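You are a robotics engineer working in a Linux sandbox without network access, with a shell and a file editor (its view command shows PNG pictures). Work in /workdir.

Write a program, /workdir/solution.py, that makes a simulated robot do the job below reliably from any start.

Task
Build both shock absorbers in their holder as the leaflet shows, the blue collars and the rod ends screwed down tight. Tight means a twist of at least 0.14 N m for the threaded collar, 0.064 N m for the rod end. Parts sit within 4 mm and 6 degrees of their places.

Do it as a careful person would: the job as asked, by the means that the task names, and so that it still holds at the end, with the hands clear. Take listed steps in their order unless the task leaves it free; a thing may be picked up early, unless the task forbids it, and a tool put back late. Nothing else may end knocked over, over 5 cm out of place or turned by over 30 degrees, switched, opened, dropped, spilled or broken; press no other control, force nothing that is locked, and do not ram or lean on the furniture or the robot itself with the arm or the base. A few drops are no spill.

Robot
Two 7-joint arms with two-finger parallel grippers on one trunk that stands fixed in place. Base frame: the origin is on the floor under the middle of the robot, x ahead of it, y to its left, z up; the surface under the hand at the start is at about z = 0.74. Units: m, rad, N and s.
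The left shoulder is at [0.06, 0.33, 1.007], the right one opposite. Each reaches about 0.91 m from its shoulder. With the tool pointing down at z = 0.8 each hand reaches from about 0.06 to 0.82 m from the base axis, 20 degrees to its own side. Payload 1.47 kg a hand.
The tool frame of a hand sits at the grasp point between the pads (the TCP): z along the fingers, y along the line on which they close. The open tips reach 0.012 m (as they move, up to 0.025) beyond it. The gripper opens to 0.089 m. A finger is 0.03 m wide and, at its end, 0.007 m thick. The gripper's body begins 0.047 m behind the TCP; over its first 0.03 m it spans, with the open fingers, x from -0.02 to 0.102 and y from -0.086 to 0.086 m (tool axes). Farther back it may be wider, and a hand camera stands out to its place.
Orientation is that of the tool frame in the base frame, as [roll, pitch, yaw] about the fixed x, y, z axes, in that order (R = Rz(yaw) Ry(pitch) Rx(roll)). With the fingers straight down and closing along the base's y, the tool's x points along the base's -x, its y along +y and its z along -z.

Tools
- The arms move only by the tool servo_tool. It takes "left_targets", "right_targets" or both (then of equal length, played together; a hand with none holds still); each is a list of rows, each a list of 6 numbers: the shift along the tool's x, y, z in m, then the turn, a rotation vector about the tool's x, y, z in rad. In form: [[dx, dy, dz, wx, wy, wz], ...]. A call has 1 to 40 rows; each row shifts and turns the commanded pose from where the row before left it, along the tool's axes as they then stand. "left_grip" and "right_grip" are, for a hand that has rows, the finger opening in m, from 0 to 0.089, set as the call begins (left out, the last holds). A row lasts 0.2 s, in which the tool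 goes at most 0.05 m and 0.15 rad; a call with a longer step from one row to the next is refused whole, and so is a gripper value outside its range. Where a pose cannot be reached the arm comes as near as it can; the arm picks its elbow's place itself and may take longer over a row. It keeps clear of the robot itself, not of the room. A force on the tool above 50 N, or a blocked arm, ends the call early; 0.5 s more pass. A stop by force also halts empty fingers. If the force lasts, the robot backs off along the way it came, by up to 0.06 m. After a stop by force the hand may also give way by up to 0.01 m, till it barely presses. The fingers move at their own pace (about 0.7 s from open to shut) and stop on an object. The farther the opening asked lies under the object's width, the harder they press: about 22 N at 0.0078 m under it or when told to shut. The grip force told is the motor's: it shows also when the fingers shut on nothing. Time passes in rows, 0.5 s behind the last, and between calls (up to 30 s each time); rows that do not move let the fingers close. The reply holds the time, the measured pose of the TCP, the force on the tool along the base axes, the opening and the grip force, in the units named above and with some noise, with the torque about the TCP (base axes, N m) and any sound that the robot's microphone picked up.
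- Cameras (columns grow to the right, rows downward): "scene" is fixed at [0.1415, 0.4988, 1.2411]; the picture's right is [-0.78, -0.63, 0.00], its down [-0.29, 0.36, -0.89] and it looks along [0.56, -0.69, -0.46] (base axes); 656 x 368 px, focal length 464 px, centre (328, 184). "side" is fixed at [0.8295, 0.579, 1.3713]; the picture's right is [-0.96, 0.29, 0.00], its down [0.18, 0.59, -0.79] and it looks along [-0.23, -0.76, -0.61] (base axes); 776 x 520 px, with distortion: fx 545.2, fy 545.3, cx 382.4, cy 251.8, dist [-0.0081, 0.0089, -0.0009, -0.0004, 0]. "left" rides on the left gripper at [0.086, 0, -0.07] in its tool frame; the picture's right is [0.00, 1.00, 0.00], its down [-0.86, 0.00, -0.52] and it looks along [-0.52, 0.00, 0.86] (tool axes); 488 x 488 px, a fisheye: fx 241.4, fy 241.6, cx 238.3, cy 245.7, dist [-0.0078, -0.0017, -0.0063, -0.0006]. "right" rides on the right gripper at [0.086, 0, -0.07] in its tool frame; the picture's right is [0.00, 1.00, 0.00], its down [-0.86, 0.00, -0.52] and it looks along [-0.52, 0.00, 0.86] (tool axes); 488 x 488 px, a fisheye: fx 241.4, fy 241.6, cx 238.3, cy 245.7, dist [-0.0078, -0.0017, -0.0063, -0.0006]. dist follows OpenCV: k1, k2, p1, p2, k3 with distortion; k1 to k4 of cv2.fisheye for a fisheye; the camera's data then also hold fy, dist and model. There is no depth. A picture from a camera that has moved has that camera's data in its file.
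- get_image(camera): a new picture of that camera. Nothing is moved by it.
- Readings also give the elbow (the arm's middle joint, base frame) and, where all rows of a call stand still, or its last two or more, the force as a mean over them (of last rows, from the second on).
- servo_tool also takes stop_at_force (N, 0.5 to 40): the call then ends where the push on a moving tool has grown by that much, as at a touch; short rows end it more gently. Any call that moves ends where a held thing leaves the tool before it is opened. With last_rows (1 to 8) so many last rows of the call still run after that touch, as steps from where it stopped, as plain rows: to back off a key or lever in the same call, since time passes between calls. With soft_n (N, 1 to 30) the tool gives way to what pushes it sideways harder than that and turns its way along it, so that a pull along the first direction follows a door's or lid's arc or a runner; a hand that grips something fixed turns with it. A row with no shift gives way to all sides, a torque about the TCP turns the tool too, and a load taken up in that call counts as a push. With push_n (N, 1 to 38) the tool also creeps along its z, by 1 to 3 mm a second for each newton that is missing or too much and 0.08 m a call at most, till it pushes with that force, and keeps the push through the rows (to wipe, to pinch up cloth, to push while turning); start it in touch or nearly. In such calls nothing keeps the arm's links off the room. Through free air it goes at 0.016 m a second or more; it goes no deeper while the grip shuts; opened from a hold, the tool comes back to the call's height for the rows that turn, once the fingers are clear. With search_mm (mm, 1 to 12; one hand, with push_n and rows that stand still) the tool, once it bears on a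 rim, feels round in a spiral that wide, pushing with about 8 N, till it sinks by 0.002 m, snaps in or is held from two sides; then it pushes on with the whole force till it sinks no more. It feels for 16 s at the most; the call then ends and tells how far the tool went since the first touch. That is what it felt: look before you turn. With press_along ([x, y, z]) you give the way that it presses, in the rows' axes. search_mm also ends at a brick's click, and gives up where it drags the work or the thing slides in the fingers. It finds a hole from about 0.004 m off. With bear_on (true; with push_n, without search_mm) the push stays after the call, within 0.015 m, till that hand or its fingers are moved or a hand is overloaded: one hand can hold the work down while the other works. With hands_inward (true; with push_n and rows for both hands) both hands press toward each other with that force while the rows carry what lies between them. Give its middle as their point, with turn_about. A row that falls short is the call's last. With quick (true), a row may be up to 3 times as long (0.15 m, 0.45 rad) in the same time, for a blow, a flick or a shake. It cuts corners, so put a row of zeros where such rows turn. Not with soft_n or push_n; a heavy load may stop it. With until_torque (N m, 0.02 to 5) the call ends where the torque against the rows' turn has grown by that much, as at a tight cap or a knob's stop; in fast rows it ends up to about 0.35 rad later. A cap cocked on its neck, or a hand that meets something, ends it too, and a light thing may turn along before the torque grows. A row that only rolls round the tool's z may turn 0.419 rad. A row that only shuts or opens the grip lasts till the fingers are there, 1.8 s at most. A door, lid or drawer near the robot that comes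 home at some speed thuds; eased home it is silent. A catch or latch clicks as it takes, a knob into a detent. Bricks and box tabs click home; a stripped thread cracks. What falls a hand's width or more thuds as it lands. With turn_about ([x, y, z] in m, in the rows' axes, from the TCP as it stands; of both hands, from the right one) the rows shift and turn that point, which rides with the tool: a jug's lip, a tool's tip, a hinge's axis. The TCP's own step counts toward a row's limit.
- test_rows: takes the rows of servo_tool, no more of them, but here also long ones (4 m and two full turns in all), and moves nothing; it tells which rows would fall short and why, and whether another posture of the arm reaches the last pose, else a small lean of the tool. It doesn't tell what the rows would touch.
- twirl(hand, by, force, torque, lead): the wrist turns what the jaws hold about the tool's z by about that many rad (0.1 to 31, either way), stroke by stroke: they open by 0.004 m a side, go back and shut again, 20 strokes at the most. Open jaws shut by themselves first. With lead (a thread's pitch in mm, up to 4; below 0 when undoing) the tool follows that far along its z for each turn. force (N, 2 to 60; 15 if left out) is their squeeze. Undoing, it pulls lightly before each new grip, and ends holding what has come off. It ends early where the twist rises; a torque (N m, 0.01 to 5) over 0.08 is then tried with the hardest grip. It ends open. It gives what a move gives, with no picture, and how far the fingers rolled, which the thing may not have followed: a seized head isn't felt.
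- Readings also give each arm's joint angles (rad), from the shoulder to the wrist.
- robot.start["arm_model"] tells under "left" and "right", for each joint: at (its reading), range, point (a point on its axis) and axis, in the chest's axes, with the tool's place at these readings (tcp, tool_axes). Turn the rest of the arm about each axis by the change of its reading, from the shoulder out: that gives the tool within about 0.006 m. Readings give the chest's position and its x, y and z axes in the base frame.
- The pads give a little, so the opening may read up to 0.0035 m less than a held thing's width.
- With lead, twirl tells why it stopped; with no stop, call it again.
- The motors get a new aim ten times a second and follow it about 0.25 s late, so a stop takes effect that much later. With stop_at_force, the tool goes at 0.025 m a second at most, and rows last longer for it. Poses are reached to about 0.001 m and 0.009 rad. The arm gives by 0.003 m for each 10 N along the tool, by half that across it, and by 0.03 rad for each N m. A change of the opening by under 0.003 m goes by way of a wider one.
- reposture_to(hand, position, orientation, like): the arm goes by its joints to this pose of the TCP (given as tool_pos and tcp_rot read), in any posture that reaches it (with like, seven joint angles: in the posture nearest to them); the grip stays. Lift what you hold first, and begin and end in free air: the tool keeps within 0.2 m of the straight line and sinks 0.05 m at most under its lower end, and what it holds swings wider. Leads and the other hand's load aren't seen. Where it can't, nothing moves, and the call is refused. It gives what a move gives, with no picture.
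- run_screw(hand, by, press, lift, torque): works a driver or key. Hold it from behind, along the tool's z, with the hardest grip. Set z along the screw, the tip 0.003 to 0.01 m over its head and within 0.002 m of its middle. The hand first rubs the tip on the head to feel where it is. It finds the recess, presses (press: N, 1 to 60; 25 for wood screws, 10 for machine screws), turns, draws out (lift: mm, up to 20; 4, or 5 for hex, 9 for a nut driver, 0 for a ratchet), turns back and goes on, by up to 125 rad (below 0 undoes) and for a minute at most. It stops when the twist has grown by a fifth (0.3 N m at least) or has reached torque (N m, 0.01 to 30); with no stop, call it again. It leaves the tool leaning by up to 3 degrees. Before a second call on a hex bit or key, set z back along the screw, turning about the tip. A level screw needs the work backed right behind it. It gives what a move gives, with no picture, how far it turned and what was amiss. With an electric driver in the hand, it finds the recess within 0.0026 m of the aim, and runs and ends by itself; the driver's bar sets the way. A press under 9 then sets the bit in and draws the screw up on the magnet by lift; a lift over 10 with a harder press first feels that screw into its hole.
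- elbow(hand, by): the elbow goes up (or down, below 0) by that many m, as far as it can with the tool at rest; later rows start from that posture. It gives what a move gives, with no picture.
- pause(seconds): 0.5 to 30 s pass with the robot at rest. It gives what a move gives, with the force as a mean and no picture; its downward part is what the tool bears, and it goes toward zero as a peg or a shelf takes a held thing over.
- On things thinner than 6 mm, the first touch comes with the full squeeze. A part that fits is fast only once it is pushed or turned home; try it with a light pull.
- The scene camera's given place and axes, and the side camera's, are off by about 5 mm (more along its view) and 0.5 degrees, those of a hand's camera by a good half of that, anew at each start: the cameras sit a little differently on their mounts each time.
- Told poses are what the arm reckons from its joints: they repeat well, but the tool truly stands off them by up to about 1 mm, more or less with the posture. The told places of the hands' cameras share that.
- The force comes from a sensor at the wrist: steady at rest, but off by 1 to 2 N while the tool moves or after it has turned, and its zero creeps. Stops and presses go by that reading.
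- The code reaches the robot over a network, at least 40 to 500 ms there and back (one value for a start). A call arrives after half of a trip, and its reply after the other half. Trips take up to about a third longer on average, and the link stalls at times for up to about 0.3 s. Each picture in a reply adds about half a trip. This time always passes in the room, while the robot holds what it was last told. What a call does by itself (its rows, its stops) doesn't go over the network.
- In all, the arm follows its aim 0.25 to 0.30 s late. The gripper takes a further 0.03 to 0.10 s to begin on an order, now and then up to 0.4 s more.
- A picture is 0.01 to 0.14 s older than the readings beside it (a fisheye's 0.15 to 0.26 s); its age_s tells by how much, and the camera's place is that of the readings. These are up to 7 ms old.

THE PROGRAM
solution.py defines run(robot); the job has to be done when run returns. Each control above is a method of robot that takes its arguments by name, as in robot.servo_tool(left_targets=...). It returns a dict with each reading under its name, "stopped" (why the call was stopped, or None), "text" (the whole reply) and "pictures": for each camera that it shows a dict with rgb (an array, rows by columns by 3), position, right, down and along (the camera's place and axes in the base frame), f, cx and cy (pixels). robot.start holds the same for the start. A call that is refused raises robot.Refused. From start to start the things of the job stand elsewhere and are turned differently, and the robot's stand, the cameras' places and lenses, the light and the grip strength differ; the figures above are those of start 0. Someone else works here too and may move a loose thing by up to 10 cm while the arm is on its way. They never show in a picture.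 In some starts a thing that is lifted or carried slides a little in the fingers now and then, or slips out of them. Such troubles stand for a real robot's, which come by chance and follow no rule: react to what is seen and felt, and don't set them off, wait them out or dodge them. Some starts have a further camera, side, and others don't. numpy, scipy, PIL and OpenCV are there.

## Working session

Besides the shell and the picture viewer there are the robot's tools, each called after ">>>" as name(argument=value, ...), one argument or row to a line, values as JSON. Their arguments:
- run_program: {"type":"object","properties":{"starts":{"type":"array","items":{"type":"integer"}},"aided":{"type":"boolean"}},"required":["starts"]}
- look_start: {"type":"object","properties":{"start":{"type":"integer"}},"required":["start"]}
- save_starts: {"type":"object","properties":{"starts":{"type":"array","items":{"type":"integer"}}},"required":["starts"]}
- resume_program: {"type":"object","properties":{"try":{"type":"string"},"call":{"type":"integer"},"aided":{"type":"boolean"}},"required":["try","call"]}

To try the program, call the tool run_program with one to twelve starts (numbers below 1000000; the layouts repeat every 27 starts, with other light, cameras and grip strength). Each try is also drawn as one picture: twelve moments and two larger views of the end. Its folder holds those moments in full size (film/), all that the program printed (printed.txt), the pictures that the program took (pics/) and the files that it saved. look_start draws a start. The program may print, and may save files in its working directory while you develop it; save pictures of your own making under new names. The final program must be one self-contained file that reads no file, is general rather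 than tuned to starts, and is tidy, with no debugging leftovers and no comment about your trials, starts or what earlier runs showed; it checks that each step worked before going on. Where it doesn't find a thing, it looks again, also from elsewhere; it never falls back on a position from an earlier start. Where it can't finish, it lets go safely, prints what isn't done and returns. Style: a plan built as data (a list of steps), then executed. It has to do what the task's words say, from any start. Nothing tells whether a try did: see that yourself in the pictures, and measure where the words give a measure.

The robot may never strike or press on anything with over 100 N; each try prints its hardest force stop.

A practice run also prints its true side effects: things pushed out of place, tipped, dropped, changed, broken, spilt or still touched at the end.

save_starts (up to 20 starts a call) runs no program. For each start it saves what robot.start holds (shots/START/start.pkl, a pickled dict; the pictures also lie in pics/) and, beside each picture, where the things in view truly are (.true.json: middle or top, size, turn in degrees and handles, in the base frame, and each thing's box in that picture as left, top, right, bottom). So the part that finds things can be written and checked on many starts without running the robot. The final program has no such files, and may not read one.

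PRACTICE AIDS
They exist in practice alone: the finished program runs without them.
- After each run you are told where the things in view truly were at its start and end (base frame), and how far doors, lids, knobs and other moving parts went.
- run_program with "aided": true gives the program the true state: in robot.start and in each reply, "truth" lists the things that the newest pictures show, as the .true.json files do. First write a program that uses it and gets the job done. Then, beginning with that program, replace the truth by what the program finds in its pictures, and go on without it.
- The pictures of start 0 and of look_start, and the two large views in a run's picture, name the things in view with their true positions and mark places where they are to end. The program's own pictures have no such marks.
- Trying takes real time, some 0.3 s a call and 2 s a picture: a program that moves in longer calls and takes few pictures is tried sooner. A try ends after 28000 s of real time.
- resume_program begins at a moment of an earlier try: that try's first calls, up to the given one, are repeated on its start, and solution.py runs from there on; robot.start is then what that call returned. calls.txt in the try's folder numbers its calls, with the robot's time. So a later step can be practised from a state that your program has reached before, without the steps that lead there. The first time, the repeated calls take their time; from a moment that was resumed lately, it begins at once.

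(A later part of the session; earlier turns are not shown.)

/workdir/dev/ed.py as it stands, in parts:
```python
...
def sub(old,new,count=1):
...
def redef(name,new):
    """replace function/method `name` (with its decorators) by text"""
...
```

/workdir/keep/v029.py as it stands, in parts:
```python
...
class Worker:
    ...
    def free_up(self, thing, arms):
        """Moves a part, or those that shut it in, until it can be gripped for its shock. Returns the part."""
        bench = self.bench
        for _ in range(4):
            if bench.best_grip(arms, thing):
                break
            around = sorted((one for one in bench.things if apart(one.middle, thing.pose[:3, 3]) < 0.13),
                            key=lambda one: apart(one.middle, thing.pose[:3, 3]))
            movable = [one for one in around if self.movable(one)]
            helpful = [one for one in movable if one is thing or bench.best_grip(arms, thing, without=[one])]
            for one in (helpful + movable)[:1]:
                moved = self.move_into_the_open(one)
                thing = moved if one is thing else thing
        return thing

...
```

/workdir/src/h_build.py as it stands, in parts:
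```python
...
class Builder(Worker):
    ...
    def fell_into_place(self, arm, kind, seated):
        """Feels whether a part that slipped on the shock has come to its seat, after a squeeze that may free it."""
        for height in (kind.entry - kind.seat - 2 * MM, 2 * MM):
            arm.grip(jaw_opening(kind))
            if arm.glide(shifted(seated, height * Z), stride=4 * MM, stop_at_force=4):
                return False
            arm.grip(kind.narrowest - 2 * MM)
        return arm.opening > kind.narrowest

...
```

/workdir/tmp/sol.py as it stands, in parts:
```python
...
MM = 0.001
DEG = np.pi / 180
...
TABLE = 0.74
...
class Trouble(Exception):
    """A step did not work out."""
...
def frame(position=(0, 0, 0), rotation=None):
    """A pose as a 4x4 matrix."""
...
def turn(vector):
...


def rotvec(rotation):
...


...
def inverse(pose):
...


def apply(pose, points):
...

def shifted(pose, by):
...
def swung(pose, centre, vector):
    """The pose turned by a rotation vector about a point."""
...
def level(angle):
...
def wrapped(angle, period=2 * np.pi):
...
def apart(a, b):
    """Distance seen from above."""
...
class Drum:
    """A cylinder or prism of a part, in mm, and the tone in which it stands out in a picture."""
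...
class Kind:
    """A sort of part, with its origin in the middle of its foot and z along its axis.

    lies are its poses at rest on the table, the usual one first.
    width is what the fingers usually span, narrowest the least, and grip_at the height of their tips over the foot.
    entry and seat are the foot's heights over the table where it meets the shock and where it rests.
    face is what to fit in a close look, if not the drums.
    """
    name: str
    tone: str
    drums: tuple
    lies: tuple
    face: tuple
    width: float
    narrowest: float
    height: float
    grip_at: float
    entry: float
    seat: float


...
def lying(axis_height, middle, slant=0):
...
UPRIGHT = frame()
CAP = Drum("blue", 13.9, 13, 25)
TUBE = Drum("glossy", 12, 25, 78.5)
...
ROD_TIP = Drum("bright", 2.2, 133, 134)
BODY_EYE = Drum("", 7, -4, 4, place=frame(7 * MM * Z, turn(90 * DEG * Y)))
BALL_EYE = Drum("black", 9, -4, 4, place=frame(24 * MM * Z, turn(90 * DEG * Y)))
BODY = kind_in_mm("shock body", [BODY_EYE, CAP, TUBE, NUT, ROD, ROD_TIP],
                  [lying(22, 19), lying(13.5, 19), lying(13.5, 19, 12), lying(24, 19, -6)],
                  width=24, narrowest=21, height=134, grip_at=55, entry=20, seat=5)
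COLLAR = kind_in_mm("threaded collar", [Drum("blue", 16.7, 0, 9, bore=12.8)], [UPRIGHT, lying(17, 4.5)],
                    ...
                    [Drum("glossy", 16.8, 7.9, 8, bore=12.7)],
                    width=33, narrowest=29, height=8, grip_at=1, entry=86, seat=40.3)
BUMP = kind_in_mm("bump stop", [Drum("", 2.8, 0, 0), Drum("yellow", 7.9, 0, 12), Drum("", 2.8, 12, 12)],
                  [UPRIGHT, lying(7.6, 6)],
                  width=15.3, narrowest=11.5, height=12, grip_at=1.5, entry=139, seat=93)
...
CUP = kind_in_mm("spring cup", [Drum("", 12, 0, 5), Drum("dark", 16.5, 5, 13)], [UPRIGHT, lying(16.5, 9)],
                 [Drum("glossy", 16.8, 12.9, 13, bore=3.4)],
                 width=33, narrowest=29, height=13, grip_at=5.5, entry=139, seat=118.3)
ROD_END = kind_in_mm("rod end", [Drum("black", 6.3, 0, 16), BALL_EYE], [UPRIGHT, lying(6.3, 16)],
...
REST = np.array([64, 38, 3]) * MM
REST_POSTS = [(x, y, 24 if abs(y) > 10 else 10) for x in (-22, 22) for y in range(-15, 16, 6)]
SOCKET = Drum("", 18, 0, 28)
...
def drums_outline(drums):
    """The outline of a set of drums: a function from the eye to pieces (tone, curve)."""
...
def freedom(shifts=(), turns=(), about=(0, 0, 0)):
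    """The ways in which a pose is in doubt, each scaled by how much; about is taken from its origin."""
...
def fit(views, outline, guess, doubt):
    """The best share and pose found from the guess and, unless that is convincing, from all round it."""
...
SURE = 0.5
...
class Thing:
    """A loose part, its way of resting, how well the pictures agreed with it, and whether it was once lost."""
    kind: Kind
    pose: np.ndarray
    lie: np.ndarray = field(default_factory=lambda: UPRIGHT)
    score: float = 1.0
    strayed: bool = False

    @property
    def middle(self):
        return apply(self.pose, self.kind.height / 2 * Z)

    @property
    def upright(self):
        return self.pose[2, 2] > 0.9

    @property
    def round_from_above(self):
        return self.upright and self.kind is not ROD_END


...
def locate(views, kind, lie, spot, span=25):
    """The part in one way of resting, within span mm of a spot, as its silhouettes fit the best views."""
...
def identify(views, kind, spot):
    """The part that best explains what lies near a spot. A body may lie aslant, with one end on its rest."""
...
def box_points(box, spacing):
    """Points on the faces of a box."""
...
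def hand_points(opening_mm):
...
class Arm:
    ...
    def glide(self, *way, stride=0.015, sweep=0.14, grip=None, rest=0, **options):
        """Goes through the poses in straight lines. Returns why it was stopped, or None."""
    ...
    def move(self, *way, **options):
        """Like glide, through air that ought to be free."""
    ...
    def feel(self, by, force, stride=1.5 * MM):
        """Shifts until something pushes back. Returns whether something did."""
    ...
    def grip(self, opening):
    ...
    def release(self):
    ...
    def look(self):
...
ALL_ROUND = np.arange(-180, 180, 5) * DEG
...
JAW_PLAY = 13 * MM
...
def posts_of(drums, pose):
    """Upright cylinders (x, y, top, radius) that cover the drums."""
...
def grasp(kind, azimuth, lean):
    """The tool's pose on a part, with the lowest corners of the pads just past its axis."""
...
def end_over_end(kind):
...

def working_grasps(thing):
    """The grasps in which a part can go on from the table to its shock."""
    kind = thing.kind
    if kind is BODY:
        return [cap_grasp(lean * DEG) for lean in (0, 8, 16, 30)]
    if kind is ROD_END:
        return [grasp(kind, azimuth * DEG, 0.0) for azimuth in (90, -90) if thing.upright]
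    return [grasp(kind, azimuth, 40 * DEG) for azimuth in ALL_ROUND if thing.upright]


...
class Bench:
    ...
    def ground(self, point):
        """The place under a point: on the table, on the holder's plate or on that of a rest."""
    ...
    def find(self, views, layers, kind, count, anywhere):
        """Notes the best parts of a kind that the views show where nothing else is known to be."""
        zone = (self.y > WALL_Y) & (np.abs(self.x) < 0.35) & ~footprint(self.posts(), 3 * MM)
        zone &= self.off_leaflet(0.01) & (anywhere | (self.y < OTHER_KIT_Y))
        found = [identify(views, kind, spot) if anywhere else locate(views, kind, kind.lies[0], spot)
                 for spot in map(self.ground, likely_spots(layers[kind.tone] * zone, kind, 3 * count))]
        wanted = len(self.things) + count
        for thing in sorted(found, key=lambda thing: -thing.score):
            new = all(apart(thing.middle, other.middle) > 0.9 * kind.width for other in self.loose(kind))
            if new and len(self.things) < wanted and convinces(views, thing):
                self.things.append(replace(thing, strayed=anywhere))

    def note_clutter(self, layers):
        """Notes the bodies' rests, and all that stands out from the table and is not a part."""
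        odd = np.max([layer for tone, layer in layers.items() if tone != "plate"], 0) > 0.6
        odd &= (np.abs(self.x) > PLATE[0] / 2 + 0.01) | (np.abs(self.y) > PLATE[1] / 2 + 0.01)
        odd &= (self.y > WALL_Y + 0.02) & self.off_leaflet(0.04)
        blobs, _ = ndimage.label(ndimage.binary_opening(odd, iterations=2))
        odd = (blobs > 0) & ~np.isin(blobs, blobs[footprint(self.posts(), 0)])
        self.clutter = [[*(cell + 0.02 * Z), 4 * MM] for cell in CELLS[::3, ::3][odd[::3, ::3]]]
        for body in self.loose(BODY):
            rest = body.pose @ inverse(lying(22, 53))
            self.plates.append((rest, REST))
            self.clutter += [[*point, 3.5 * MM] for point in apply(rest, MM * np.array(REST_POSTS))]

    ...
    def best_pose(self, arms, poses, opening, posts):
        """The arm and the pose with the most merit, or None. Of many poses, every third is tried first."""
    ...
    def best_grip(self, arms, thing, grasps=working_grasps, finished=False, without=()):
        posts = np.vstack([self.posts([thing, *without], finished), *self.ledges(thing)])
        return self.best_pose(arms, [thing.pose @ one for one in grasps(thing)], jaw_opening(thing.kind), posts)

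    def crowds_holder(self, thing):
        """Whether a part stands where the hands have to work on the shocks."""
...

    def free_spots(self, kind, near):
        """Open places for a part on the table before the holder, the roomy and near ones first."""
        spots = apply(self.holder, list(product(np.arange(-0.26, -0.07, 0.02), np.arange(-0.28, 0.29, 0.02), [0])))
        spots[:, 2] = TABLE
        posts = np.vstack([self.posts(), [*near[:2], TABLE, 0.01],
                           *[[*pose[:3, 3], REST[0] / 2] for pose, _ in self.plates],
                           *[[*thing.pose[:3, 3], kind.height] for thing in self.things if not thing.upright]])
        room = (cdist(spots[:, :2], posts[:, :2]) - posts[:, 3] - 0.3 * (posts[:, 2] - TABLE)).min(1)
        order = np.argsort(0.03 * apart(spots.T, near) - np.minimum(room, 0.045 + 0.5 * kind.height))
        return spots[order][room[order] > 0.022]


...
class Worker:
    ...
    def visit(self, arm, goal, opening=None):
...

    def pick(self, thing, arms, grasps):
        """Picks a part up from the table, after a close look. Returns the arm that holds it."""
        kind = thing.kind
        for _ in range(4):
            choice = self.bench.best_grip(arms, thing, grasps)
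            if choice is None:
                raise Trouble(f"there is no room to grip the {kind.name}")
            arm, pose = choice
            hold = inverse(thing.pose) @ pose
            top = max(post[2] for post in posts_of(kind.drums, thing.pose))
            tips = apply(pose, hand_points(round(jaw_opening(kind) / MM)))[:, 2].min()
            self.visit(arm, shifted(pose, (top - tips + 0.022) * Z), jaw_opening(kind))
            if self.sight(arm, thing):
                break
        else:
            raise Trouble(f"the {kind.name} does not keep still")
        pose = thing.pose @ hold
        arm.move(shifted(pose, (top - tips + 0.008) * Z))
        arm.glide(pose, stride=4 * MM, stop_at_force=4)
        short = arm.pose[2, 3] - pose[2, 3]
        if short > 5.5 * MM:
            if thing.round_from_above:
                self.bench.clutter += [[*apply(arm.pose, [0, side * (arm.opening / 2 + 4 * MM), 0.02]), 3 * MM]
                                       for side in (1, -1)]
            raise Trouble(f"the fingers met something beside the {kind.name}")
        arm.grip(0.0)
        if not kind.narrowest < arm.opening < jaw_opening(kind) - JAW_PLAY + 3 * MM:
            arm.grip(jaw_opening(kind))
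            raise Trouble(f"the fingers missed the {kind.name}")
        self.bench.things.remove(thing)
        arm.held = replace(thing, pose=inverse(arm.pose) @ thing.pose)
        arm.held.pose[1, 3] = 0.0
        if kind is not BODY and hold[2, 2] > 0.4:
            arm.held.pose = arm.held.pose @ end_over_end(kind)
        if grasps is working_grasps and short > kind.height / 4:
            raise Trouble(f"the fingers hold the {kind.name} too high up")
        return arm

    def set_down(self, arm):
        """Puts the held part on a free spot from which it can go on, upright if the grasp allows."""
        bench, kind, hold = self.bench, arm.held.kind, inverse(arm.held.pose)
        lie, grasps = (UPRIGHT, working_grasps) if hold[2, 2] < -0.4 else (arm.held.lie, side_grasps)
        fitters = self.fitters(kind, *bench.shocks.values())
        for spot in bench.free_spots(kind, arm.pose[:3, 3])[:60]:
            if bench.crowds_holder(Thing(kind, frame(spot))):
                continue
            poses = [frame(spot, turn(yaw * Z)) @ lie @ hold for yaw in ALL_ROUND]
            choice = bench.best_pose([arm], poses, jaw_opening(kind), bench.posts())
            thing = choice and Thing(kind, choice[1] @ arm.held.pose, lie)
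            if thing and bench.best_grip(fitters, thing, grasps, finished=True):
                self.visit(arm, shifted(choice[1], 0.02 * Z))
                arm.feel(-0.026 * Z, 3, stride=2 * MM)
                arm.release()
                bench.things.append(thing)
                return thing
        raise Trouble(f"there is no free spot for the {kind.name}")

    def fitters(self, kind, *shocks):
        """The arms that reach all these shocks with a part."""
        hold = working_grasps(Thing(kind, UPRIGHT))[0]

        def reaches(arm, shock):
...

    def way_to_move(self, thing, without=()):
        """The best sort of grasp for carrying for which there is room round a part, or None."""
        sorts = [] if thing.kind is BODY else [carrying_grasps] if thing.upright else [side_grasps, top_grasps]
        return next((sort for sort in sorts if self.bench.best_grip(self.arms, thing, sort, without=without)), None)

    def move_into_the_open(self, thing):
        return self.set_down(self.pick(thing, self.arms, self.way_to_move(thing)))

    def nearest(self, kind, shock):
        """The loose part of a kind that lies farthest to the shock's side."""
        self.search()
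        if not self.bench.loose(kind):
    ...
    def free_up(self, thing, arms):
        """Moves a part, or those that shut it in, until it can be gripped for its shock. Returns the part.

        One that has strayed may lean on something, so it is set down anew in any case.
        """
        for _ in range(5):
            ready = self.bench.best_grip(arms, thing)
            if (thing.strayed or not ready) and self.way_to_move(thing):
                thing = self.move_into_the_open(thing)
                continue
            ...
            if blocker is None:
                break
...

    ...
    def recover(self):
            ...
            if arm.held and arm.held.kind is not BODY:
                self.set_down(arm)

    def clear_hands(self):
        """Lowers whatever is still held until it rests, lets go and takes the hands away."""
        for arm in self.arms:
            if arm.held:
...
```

```bash
cd /workdir && cat > tmp/e.py <<'E'
from ed import *
sub('''    width is what the fingers usually span, narrowest the least, and grip_at the height of their tips over the foot.
''','''    width is what the fingers span, between narrowest and widest; grip_at is the height of their tips over the foot.
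''')
sub("    narrowest: float\n","    narrowest: float\n    widest: float\n")
for a,b in (("21","21, widest=29"),("30","30, widest=36.5"),("29, height=8","29, widest=36, height=8"),("11.5","13.3, widest=18"),("27","27, widest=34"),("29, height=13","29, widest=36, height=13"),("5.5","5.5, widest=21")):
    sub("narrowest="+a+",","narrowest="+b+",")
sub('''BODY_EYE =''','''CUP_UNDERSIDE = [Drum("glossy", 16.8, 7.9, 8), Drum("glossy", 11.7, 12.9, 13, bore=4.2)]
BODY_EYE =''')
sub('''    """A loose part, its way of resting, how well the pictures agreed with it, and whether it was once lost."""''',
'''    """A loose part, its way of resting and how well the pictures agreed with it.

    strayed tells that it was once lost; inverted that it is upside down, though posed as if it were not.
    """''')
sub("    strayed: bool = False\n","    strayed: bool = False\n    inverted: bool = False\n")
sub('''        """Notes the best parts of a kind that the views show where nothing else is known to be."""''',
'''        """Notes the best parts of a kind that the views show where nothing else is known to be.

        How a bump stop rests shows only in a close look.
        """''')
sub('''        found = [identify(views, kind, spot) if anywhere else locate(views, kind, kind.lies[0], spot)
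''','''        toppled = anywhere and kind is not BUMP
        found = [identify(views, kind, spot) if toppled else locate(views, kind, kind.lies[0], spot)
''')
sub('''def working_grasps(''','''def end_grasps(thing):
    """Like top_grasps, but from end to end of a long part."""
    crosswise = replace(thing, kind=replace(thing.kind, width=thing.kind.height))
    prone = replace(crosswise.kind, grip_at=2 * MM)
    return [inverse(thing.lie) @ frame(aside * thing.kind.width * Y) @ grasp(prone, azimuth * DEG, lean * DEG)
            for azimuth in (90, -90) for lean, aside in ((0, -0.3), (0, 0.3), (20, 0), (40, 0))]


def working_grasps(''')
sub('''    crosswise = replace(thing, kind=replace(thing.kind, width=thing.kind.height))
    prone = replace(crosswise.kind, grip_at=2 * MM)
''','''    prone = replace(thing.kind, width=thing.kind.height, grip_at=2 * MM)
''')
redef('jaw_opening','''
def jaw_opening(kind, grasps=working_grasps):
    return JAW_PLAY + (kind.height if grasps is end_grasps else max(2 * drum.radius * MM for drum in kind.drums))
''')
sub('''        return self.best_pose(arms, [thing.pose @ one for one in grasps(thing)], jaw_opening(thing.kind), posts)''',
'''        poses = [thing.pose @ one for one in grasps(thing)]
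        return self.best_pose(arms, poses, jaw_opening(thing.kind, grasps), posts)''')
redef('ledges','''
    def ledges(self, ground):
        """Posts for those plates that rise above the ground."""
        return [[*point, 5 * MM] for pose, size in self.plates if TABLE + size[2] > ground + MM
                for point in apply(pose, box_points([*np.outer(size[:2] / 2 - 5 * MM, (-1, 1)), size[[2, 2]]], 0.01))]

    def may_lean(self, thing):
        """Whether a part has strayed so near to something that it may not be level."""
        posts = np.vstack([self.posts([thing]), *self.ledges(TABLE)])
        return thing.strayed and (apart(posts.T, thing.middle) - posts[:, 3]).min() < thing.kind.width / 2 + 2 * MM
''')
sub("*self.ledges(thing)]","*self.ledges(self.ground(thing.middle)[2])]")
sub('''Returns the part.

        One that has strayed may lean on something, so it is set down anew in any case.
        """''','''Returns the part."""''')
sub("if (thing.strayed or not ready) and","if (self.bench.may_lean(thing) or not ready) and")
redef('way_to_move','''
    def way_to_move(self, thing, without=()):
        """The best sort of grasp for carrying for which there is room round a part, or None."""
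        sorts = [carrying_grasps] if thing.upright else [side_grasps, top_grasps]
        if not thing.upright and thing.kind.height > thing.kind.width:
            sorts.append(end_grasps)
        for sort in sorts if thing.kind is not BODY else ():
            if self.bench.best_grip(self.arms, thing, sort, without=without):
                return sort
        return None
''')
redef('sight','''
    def lose(self, thing, why):
        """Forgets where a part is, so that it will be searched for."""
        self.bench.things.remove(thing)
        raise Trouble(f"the {thing.kind.name} {why}")

    def sight(self, arm, thing):
        """Looks at a part anew. Returns whether it is where it was thought to be."""
        kind, before, views = thing.kind, thing.pose, [arm.look()]
        spot = (before @ inverse(thing.lie))[:3, 3]
        if kind is BUMP and thing.strayed and thing.upright:
            seen = identify(views, kind, spot)
            if seen.score > SURE and not seen.upright:
                thing.pose, thing.lie = seen.pose, seen.lie
                raise Trouble(f"the {kind.name} lies on its side")
        if thing.round_from_above:
            doubt = freedom([4 * MM * X, 4 * MM * Y])
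            share, pose = fit(views, drums_outline(kind.face), before, doubt)
            if kind is CUP and thing.strayed:
                under_share, under_pose = fit(views, drums_outline(CUP_UNDERSIDE), before, doubt)
                thing.inverted = under_share > max(0.55, 0.85 * share)
                share, pose = (1.0, under_pose) if thing.inverted else (share, pose)
            if share > 0.6:
                thing.pose = pose
                return apart(pose[:3, 3], before[:3, 3]) < 5 * MM
        seen = locate(views, kind, thing.lie, spot)
        unmoved = apart(seen.middle, thing.middle) < 5 * MM
        toppled = not thing.upright and kind is not BODY
        if seen.score < 0.85 * SURE or toppled and apart(seen.middle, thing.middle) > 8 * MM:
            self.lose(thing, "is no longer where it was")
        if toppled:
            return True
        spin = rotvec(seen.pose[:3, :3] @ before[:3, :3].T)[2]
        spin = spin if kind is BODY else 0.0 if thing.round_from_above else wrapped(spin, np.pi) / 2
        thing.pose = shifted(swung(before, thing.middle, spin * Z), seen.middle - thing.middle)
        return unmoved and abs(spin) < 20 * DEG

    def reach_for(self, thing, arms, grasps):
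        """Brings open fingers round a part, after a close look. Returns the arm and by how much it stopped short."""
        opening = jaw_opening(thing.kind, grasps)
        for _ in range(4):
            choice = self.bench.best_grip(arms, thing, grasps)
            if choice is None:
                raise Trouble(f"there is no room to grip the {thing.kind.name}")
            arm, pose = choice
            hold = inverse(thing.pose) @ pose
            top = max(post[2] for post in posts_of(thing.kind.drums, thing.pose))
            depth = top - apply(pose, hand_points(round(opening / MM)))[:, 2].min()
            self.visit(arm, shifted(pose, (depth + 0.022) * Z), opening)
            if self.sight(arm, thing):
                pose = thing.pose @ hold
                arm.move(shifted(pose, (depth + 0.008) * Z))
                arm.glide(pose, stride=4 * MM, stop_at_force=4)
                return arm, arm.pose[2, 3] - pose[2, 3]
        return self.lose(thing, "does not keep still")
''')
redef('pick','''
    def pick(self, thing, arms, grasps):
        """Picks a part up from the table. Returns the arm that holds it."""
        kind = thing.kind
        arm, short = self.reach_for(thing, arms, grasps)
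        if short > 5.5 * MM:
            if thing.round_from_above:
                tips = apply(arm.pose, [[0, side * (arm.opening / 2 + 4 * MM), 0.02] for side in (1, -1)])
                self.bench.clutter += [[*tip, 3 * MM] for tip in tips]
            self.lose(thing, "has something beside it that stops the fingers")
        arm.grip(0.0)
        if not kind.narrowest < arm.opening < (kind.height + 3 * MM if grasps is end_grasps else kind.widest):
            arm.grip(jaw_opening(kind, grasps))
            self.lose(thing, "was missed by the fingers")
        self.bench.things.remove(thing)
        arm.held = replace(thing, pose=inverse(arm.pose) @ thing.pose)
        arm.held.pose[1, 3] -= arm.held.middle[1]
        if grasps is side_grasps and arm.held.pose[2, 2] > 0:
            arm.held.pose = arm.held.pose @ end_over_end(kind)
        if grasps is side_grasps:
            arm.held.lie = UPRIGHT
        if grasps is working_grasps and short > kind.height / 4:
            raise Trouble(f"the fingers hold the {kind.name} too high up")
        return arm

    def put(self, arm, pose):
        """Lowers the held part toward a pose of the tool until it rests, and lets go."""
        self.visit(arm, shifted(pose, 0.025 * Z))
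        arm.feel(-0.031 * Z, 3, stride=2 * MM)
        arm.release()
''')
redef('set_down','''
    def set_down(self, arm):
        """Puts the held part on a free spot from which it can go on. Returns it."""
        bench, held, kind = self.bench, arm.held, arm.held.kind
        fitters = self.fitters(kind, *bench.shocks.values())
        grasps = working_grasps if held.lie is UPRIGHT else side_grasps
        for spot in bench.free_spots(held, arm.pose[:3, 3])[:60]:
            if bench.crowds_holder(Thing(kind, frame(spot))):
                continue
            poses = [frame(spot, turn(yaw * Z)) @ held.lie @ inverse(held.pose) for yaw in ALL_ROUND]
            choice = bench.best_pose([arm], poses, min(arm.opening + JAW_PLAY, 0.089), bench.posts())
            thing = choice and replace(held, pose=choice[1] @ held.pose)
            if thing and bench.best_grip(fitters, thing, grasps, finished=True):
                self.put(*choice)
                bench.things.append(thing)
                return thing
        raise Trouble(f"there is no free spot for the {kind.name}")

    def lay_back(self, arm):
        """Lays a body that is held by its cap on the rest at that arm's side, where it will be searched for."""
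        rest = max((pose for pose, size in self.bench.plates if size is REST), key=lambda pose: arm.side * pose[1, 3])
        self.put(arm, rest @ ON_REST @ inverse(arm.held.pose))
''')
sub("    def free_spots(self, kind, near):","    def free_spots(self, held, near):")
sub('''Open places for a part on''','''Open places for a held part on''')
sub('''        spots[:, 2] = TABLE
''','''        spots[:, 2], kind = TABLE, held.kind
''')
sub("room[order] > 0.022]","room[order] > (0.022 if held.lie is UPRIGHT else 0.01 + kind.height / 2)]")
sub("inverse(lying(22, 53))","inverse(ON_REST)")
sub("REST_POSTS = ","ON_REST = lying(22, 53)\nREST_POSTS = ")
sub('''                self.set_down(arm)

    def clear''','''                self.set_down(arm)
            elif arm.held and arm.opening > (CAP.radius + TUBE.radius) * MM:
                self.lay_back(arm)

    def clear''')
E
./py tmp/e.py; sed -n '/def meeting_place/,/def leave_in_place/p' src/h_build.py
```

```text
    def meeting_place(self, giver, take):
        """A pose for the held body in the air, where both hands reach it from their own sides."""
        give, taker = inverse(giver.held.pose), self.other(giver)
        down, across = unit(take[:3, 2] + give[:3, 2]), unit(take[:3, 2] - give[:3, 2]) * giver.side
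        for yaw, tilt, y in product((0, 15, -15), (20, 10, 30, 0), (0.04, -0.02)):
            meeting = frame([self.bench.holder[0, 3] - 0.17, y, TABLE + 0.18],
                            turn(yaw * DEG * Z) @ turn(tilt * DEG * Y) @ [np.cross(down, across), across, -down])
            if all(self.route(arm, arm.chain.posture(arm.perch), meeting @ hold, 0.05)
                   for arm, hold in ((giver, give), (taker, take), (taker, take @ frame(-0.08 * Z)))):
                return meeting
        raise Trouble("the hands cannot meet")

    def hand_over(self, giver, take):
        """Passes a body to the other hand, which takes it in the given grasp."""
        taker = self.other(giver)
        for _ in range(3):
            meeting = self.meeting_place(giver, take)
            self.visit(giver, meeting @ inverse(giver.held.pose))
            self.measure_hold(giver, giver.look())
            if angle_between(meeting, giver.load) < 7 * DEG:
                break
        self.travel(taker, giver.load @ take @ frame(-0.08 * Z), 0.05)
        taker.move(giver.load @ take @ frame(-0.03 * Z))
        giver.check_hold()
        share, seen = fit([taker.look()], drums_outline(BODY.face), giver.load,
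                          freedom(2 * MM * giver.load[:3, :2].T, DEG * giver.load[:3, :2].T))
        body = seen if share > 0.4 else giver.load
        taker.move(body @ take @ frame(-0.026 * Z))
        taker.glide(body @ take, stride=5 * MM, stop_at_force=5)
        taker.grip(0.0)
        taken = BODY.narrowest < taker.opening < (2 * CAP.radius + 2) * MM
        keeper, leaver = (taker, giver) if taken else (giver, taker)
        keeper.held = replace(giver.held, pose=inverse(keeper.pose) @ body)
        leaver.held = None
        leaver.grip(0.05)
        leaver.move(leaver.aim @ frame(-0.08 * Z))
        self.park(leaver)
        if not taken:
            raise Trouble("the other hand missed the body")

    def stand_body(self, hand):
        """Stands a body in a socket, its eye in the slot.

        The nut shows how it is turned only to a sixth of a turn, so one that did not go in is taken anew, turned by that.
        """
        shock, yaw = self.bench.shocks[hand], heading(self.bench.holder[:3, 0])
        helper = self.arms[HANDS.index(hand)]
        arm = self.other(helper)
        if arm.held:
            roll = 60 * DEG * arm.side if arm.held.strayed else 0.0
            arm.held = replace(arm.held, pose=arm.held.pose @ frame(rotation=turn(roll * Z)), strayed=True)
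            self.hand_over(arm, cap_grasp(0.0))
        if not helper.held:
            self.fetch(BODY, shock, [helper])
        self.hand_over(helper, TUBE_GRASPS[arm.hand])
        self.visit(arm, shock.at(0.045, yaw) @ inverse(arm.held.pose))
        for _ in range(2):
            self.measure_hold(arm, arm.look())
            arm.move(shock.at(0.03, yaw) @ inverse(arm.held.pose), stride=5 * MM)
            for _ in islice(arm.nudges(shock.foot, 1.7 * MM), 7):
                touched = arm.feel(-0.032 * Z, 5, stride=2 * MM)
                if touched and arm.load[2, 3] < TABLE + BODY.seat + 8 * MM:
                    arm.feel(-0.008 * Z, 10, stride=MM)
                if touched and arm.load[2, 3] < TABLE + BODY.seat + 4.5 * MM:
                    return self.leave_in_place(arm, shock, BODY)
            arm.move(shifted(arm.aim, 0.025 * Z), stride=5 * MM)
        raise Trouble("the body did not go into its socket")

    def leave_in_place(self, arm, shock, kind):
```

```bash
cd /workdir && wc -l src/*.py && cat src/a_head.py src/b_parts.py
```

```text
  115 src/a_head.py
   86 src/b_parts.py
  255 src/c_vision.py
  176 src/d_find.py
  284 src/e_arm.py
  242 src/f_bench.py
  323 src/g_job.py
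  319 src/h_build.py
 1800 total
"""Builds two shock absorbers in their holder, in the order of the leaflet.

The hand cameras find the holder and the parts. A body is passed from one hand to the other
to stand it up; the other parts are gripped with the hand leaning, so that the rod passes
between the palm and the camera. Lengths are in metres unless multiplied by MM.
"""
from dataclasses import dataclass, field, replace
from functools import lru_cache
from itertools import islice, product
from operator import itemgetter

import cv2
import numpy as np
from scipy import ndimage
from scipy.optimize import least_squares
from scipy.spatial.distance import cdist
from scipy.spatial.transform import Rotation

MM = 0.001
DEG = np.pi / 180
X, Y, Z = np.eye(3)
TABLE = 0.74
HANDS = ("left", "right")
first = itemgetter(0)


class Trouble(Exception):
    """A step did not work out."""


# ---------------------------------------------------------------- geometry

def unit(vectors):
    return vectors / (np.linalg.norm(vectors, axis=-1, keepdims=True) + 1e-12)


def frame(position=(0, 0, 0), rotation=None):
    """A pose as a 4x4 matrix."""
    pose = np.eye(4)
    pose[:3, 3] = position
    if rotation is not None:
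        pose[:3, :3] = rotation
    return pose


def turn(vector):
    return Rotation.from_rotvec(vector).as_matrix()


def rotvec(rotation):
    return Rotation.from_matrix(rotation).as_rotvec()


def angle_between(a, b):
    return np.linalg.norm(rotvec(a[:3, :3].T @ b[:3, :3]))


def inverse(pose):
    return frame(-pose[:3, 3] @ pose[:3, :3], pose[:3, :3].T)


def apply(pose, points):
    return np.asarray(points) @ pose[:3, :3].T + pose[:3, 3]


def shifted(pose, by):
    return frame(by) @ pose


def at_least(pose, height):
    """The pose, raised if need be to a height over the table."""
    return shifted(pose, max(0.0, TABLE + height - pose[2, 3]) * Z)


def swung(pose, centre, vector):
    """The pose turned by a rotation vector about a point."""
    return frame(centre, turn(vector)) @ frame(-np.asarray(centre)) @ pose


def between(start, end, stride, sweep, least=1):
    """Evenly spaced poses after start up to end, at most stride (m) and sweep (rad) apart."""
    shift = end[:3, 3] - start[:3, 3]
    spin = rotvec(end[:3, :3] @ start[:3, :3].T)
    count = int(np.ceil(max(np.linalg.norm(shift) / stride, np.linalg.norm(spin) / sweep, least) - 1e-6))
    return [frame(start[:3, 3] + shift * k / count, turn(spin * k / count) @ start[:3, :3])
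            for k in range(1, count + 1)]


def heading(vector):
    return np.arctan2(vector[1], vector[0])


def level(angle):
    return np.stack([np.cos(angle), np.sin(angle), 0.0 * angle], -1)


def wrapped(angle, period=2 * np.pi):
    return (angle + period / 2) % period - period / 2


def apart(a, b):
    """Distance seen from above."""
    return np.hypot(a[0] - b[0], a[1] - b[1])


def attitude(azimuth, lean):
    """Tool axes with the camera toward the azimuth and the fingers leaning that way."""
    return turn(azimuth * Z) @ turn(-lean * Y) @ np.diag([1.0, -1.0, -1.0])


def tip_reach(opening):
    """How far the fingertips stand beyond the TCP; they swing on 55 mm links."""
    return np.sqrt(0.055 ** 2 - (opening / 2 - 0.009) ** 2) - 0.0298


# ---------------------------------------------------------------- the parts

@dataclass(frozen=True, eq=False)
class Drum:
    """A cylinder or prism of a part, in mm, and the tone in which it stands out in a picture."""
    tone: str
    radius: float
    foot: float
    top: float
    bore: float = 0.0
    flats: int = 0
    place: np.ndarray = field(default_factory=frame)


@dataclass(frozen=True, eq=False)
class Kind:
    """A sort of part, with its origin in the middle of its foot and z along its axis.

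    lies are its poses at rest on the table, the usual one first.
    width is what the fingers span, between narrowest and widest; grip_at is the height of their tips over the foot.
    entry and seat are the foot's heights over the table where it meets the shock and where it rests.
    face is what to fit in a close look, if not the drums.
    """
    name: str
    tone: str
    drums: tuple
    lies: tuple
    face: tuple
    width: float
    narrowest: float
    widest: float
    height: float
    grip_at: float
    entry: float
    seat: float


def kind_in_mm(name, drums, lies, face=None, **sizes):
    tone = next(drum.tone for drum in drums if drum.tone)
    return Kind(name, tone, drums, lies, face or drums, **{key: size * MM for key, size in sizes.items()})


def lying(axis_height, middle, slant=0):
    return frame(axis_height * MM * Z, turn(-slant * DEG * Y) @ np.array([Z, -Y, X]).T) @ frame(-middle * MM * Z)


UPRIGHT = frame()
CAP = Drum("blue", 13.9, 13, 25)
TUBE = Drum("glossy", 12, 25, 78.5)
NUT = Drum("blue", 7, 81, 88.2, flats=6)
NUT_FACE = Drum("blue", 7, 88.1, 88.2, flats=6)
ROD = Drum("glossy", 2.9, 88.2, 133)
ROD_TIP = Drum("bright", 2.2, 133, 134)
CUP_UNDERSIDE = [Drum("glossy", 16.8, 7.9, 8), Drum("glossy", 11.7, 12.9, 13, bore=4.2)]
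BODY_EYE = Drum("", 7, -4, 4, place=frame(7 * MM * Z, turn(90 * DEG * Y)))
BALL_EYE = Drum("black", 9, -4, 4, place=frame(24 * MM * Z, turn(90 * DEG * Y)))

BODY = kind_in_mm("shock body", [BODY_EYE, CAP, TUBE, NUT, ROD, ROD_TIP],
                  [lying(22, 19), lying(13.5, 19), lying(13.5, 19, 12), lying(24, 19, -6)],
                  width=24, narrowest=21, widest=29, height=134, grip_at=55, entry=20, seat=5)
COLLAR = kind_in_mm("threaded collar", [Drum("blue", 16.7, 0, 9, bore=12.8)], [UPRIGHT, lying(17, 4.5)],
                    [Drum("blue", 16.8, 8.9, 9, bore=12.1)],
                    width=34, narrowest=30, widest=36.5, height=9, grip_at=1, entry=86, seat=35.5)
SPACER = kind_in_mm("preload spacer", [Drum("metal", 16.7, 7.9, 8, bore=12.5)], [UPRIGHT, lying(16.5, 4)],
                    [Drum("glossy", 16.8, 7.9, 8, bore=12.7)],
                    width=33, narrowest=29, widest=36, height=8, grip_at=1, entry=86, seat=40.3)
BUMP = kind_in_mm("bump stop", [Drum("", 2.8, 0, 0), Drum("yellow", 7.9, 0, 12), Drum("", 2.8, 12, 12)],
                  [UPRIGHT, lying(7.6, 6)],
                  width=15.3, narrowest=13.3, widest=18, height=12, grip_at=1.5, entry=139, seat=93)
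SPRING = kind_in_mm("coil spring", [Drum("red", 15.3, 0, 75, bore=13.1)], [UPRIGHT, lying(15.3, 37)],
                    width=31, narrowest=27, widest=34, height=75, grip_at=48, entry=86, seat=48.3)
CUP = kind_in_mm("spring cup", [Drum("", 12, 0, 5), Drum("dark", 16.5, 5, 13)], [UPRIGHT, lying(16.5, 9)],
                 [Drum("glossy", 16.8, 12.9, 13, bore=3.4)],
                 width=33, narrowest=29, widest=36, height=13, grip_at=5.5, entry=139, seat=118.3)
ROD_END = kind_in_mm("rod end", [Drum("black", 6.3, 0, 16), BALL_EYE], [UPRIGHT, lying(6.3, 16)],
                     width=12.6, narrowest=5.5, widest=21, height=33, grip_at=6, entry=139, seat=138)

PLATE = np.array([60, 160, 4]) * MM
REST = np.array([64, 38, 3]) * MM
ON_REST = lying(22, 53)
REST_POSTS = [(x, y, 24 if abs(y) > 10 else 10) for x in (-22, 22) for y in range(-15, 16, 6)]
SOCKET = Drum("", 18, 0, 28)
SOCKET_OFFSET = 42 * MM
LEAFLET_HALF, LEAFLET_SLOPE = 0.21, turn(30 * DEG * Y) @ Z
```

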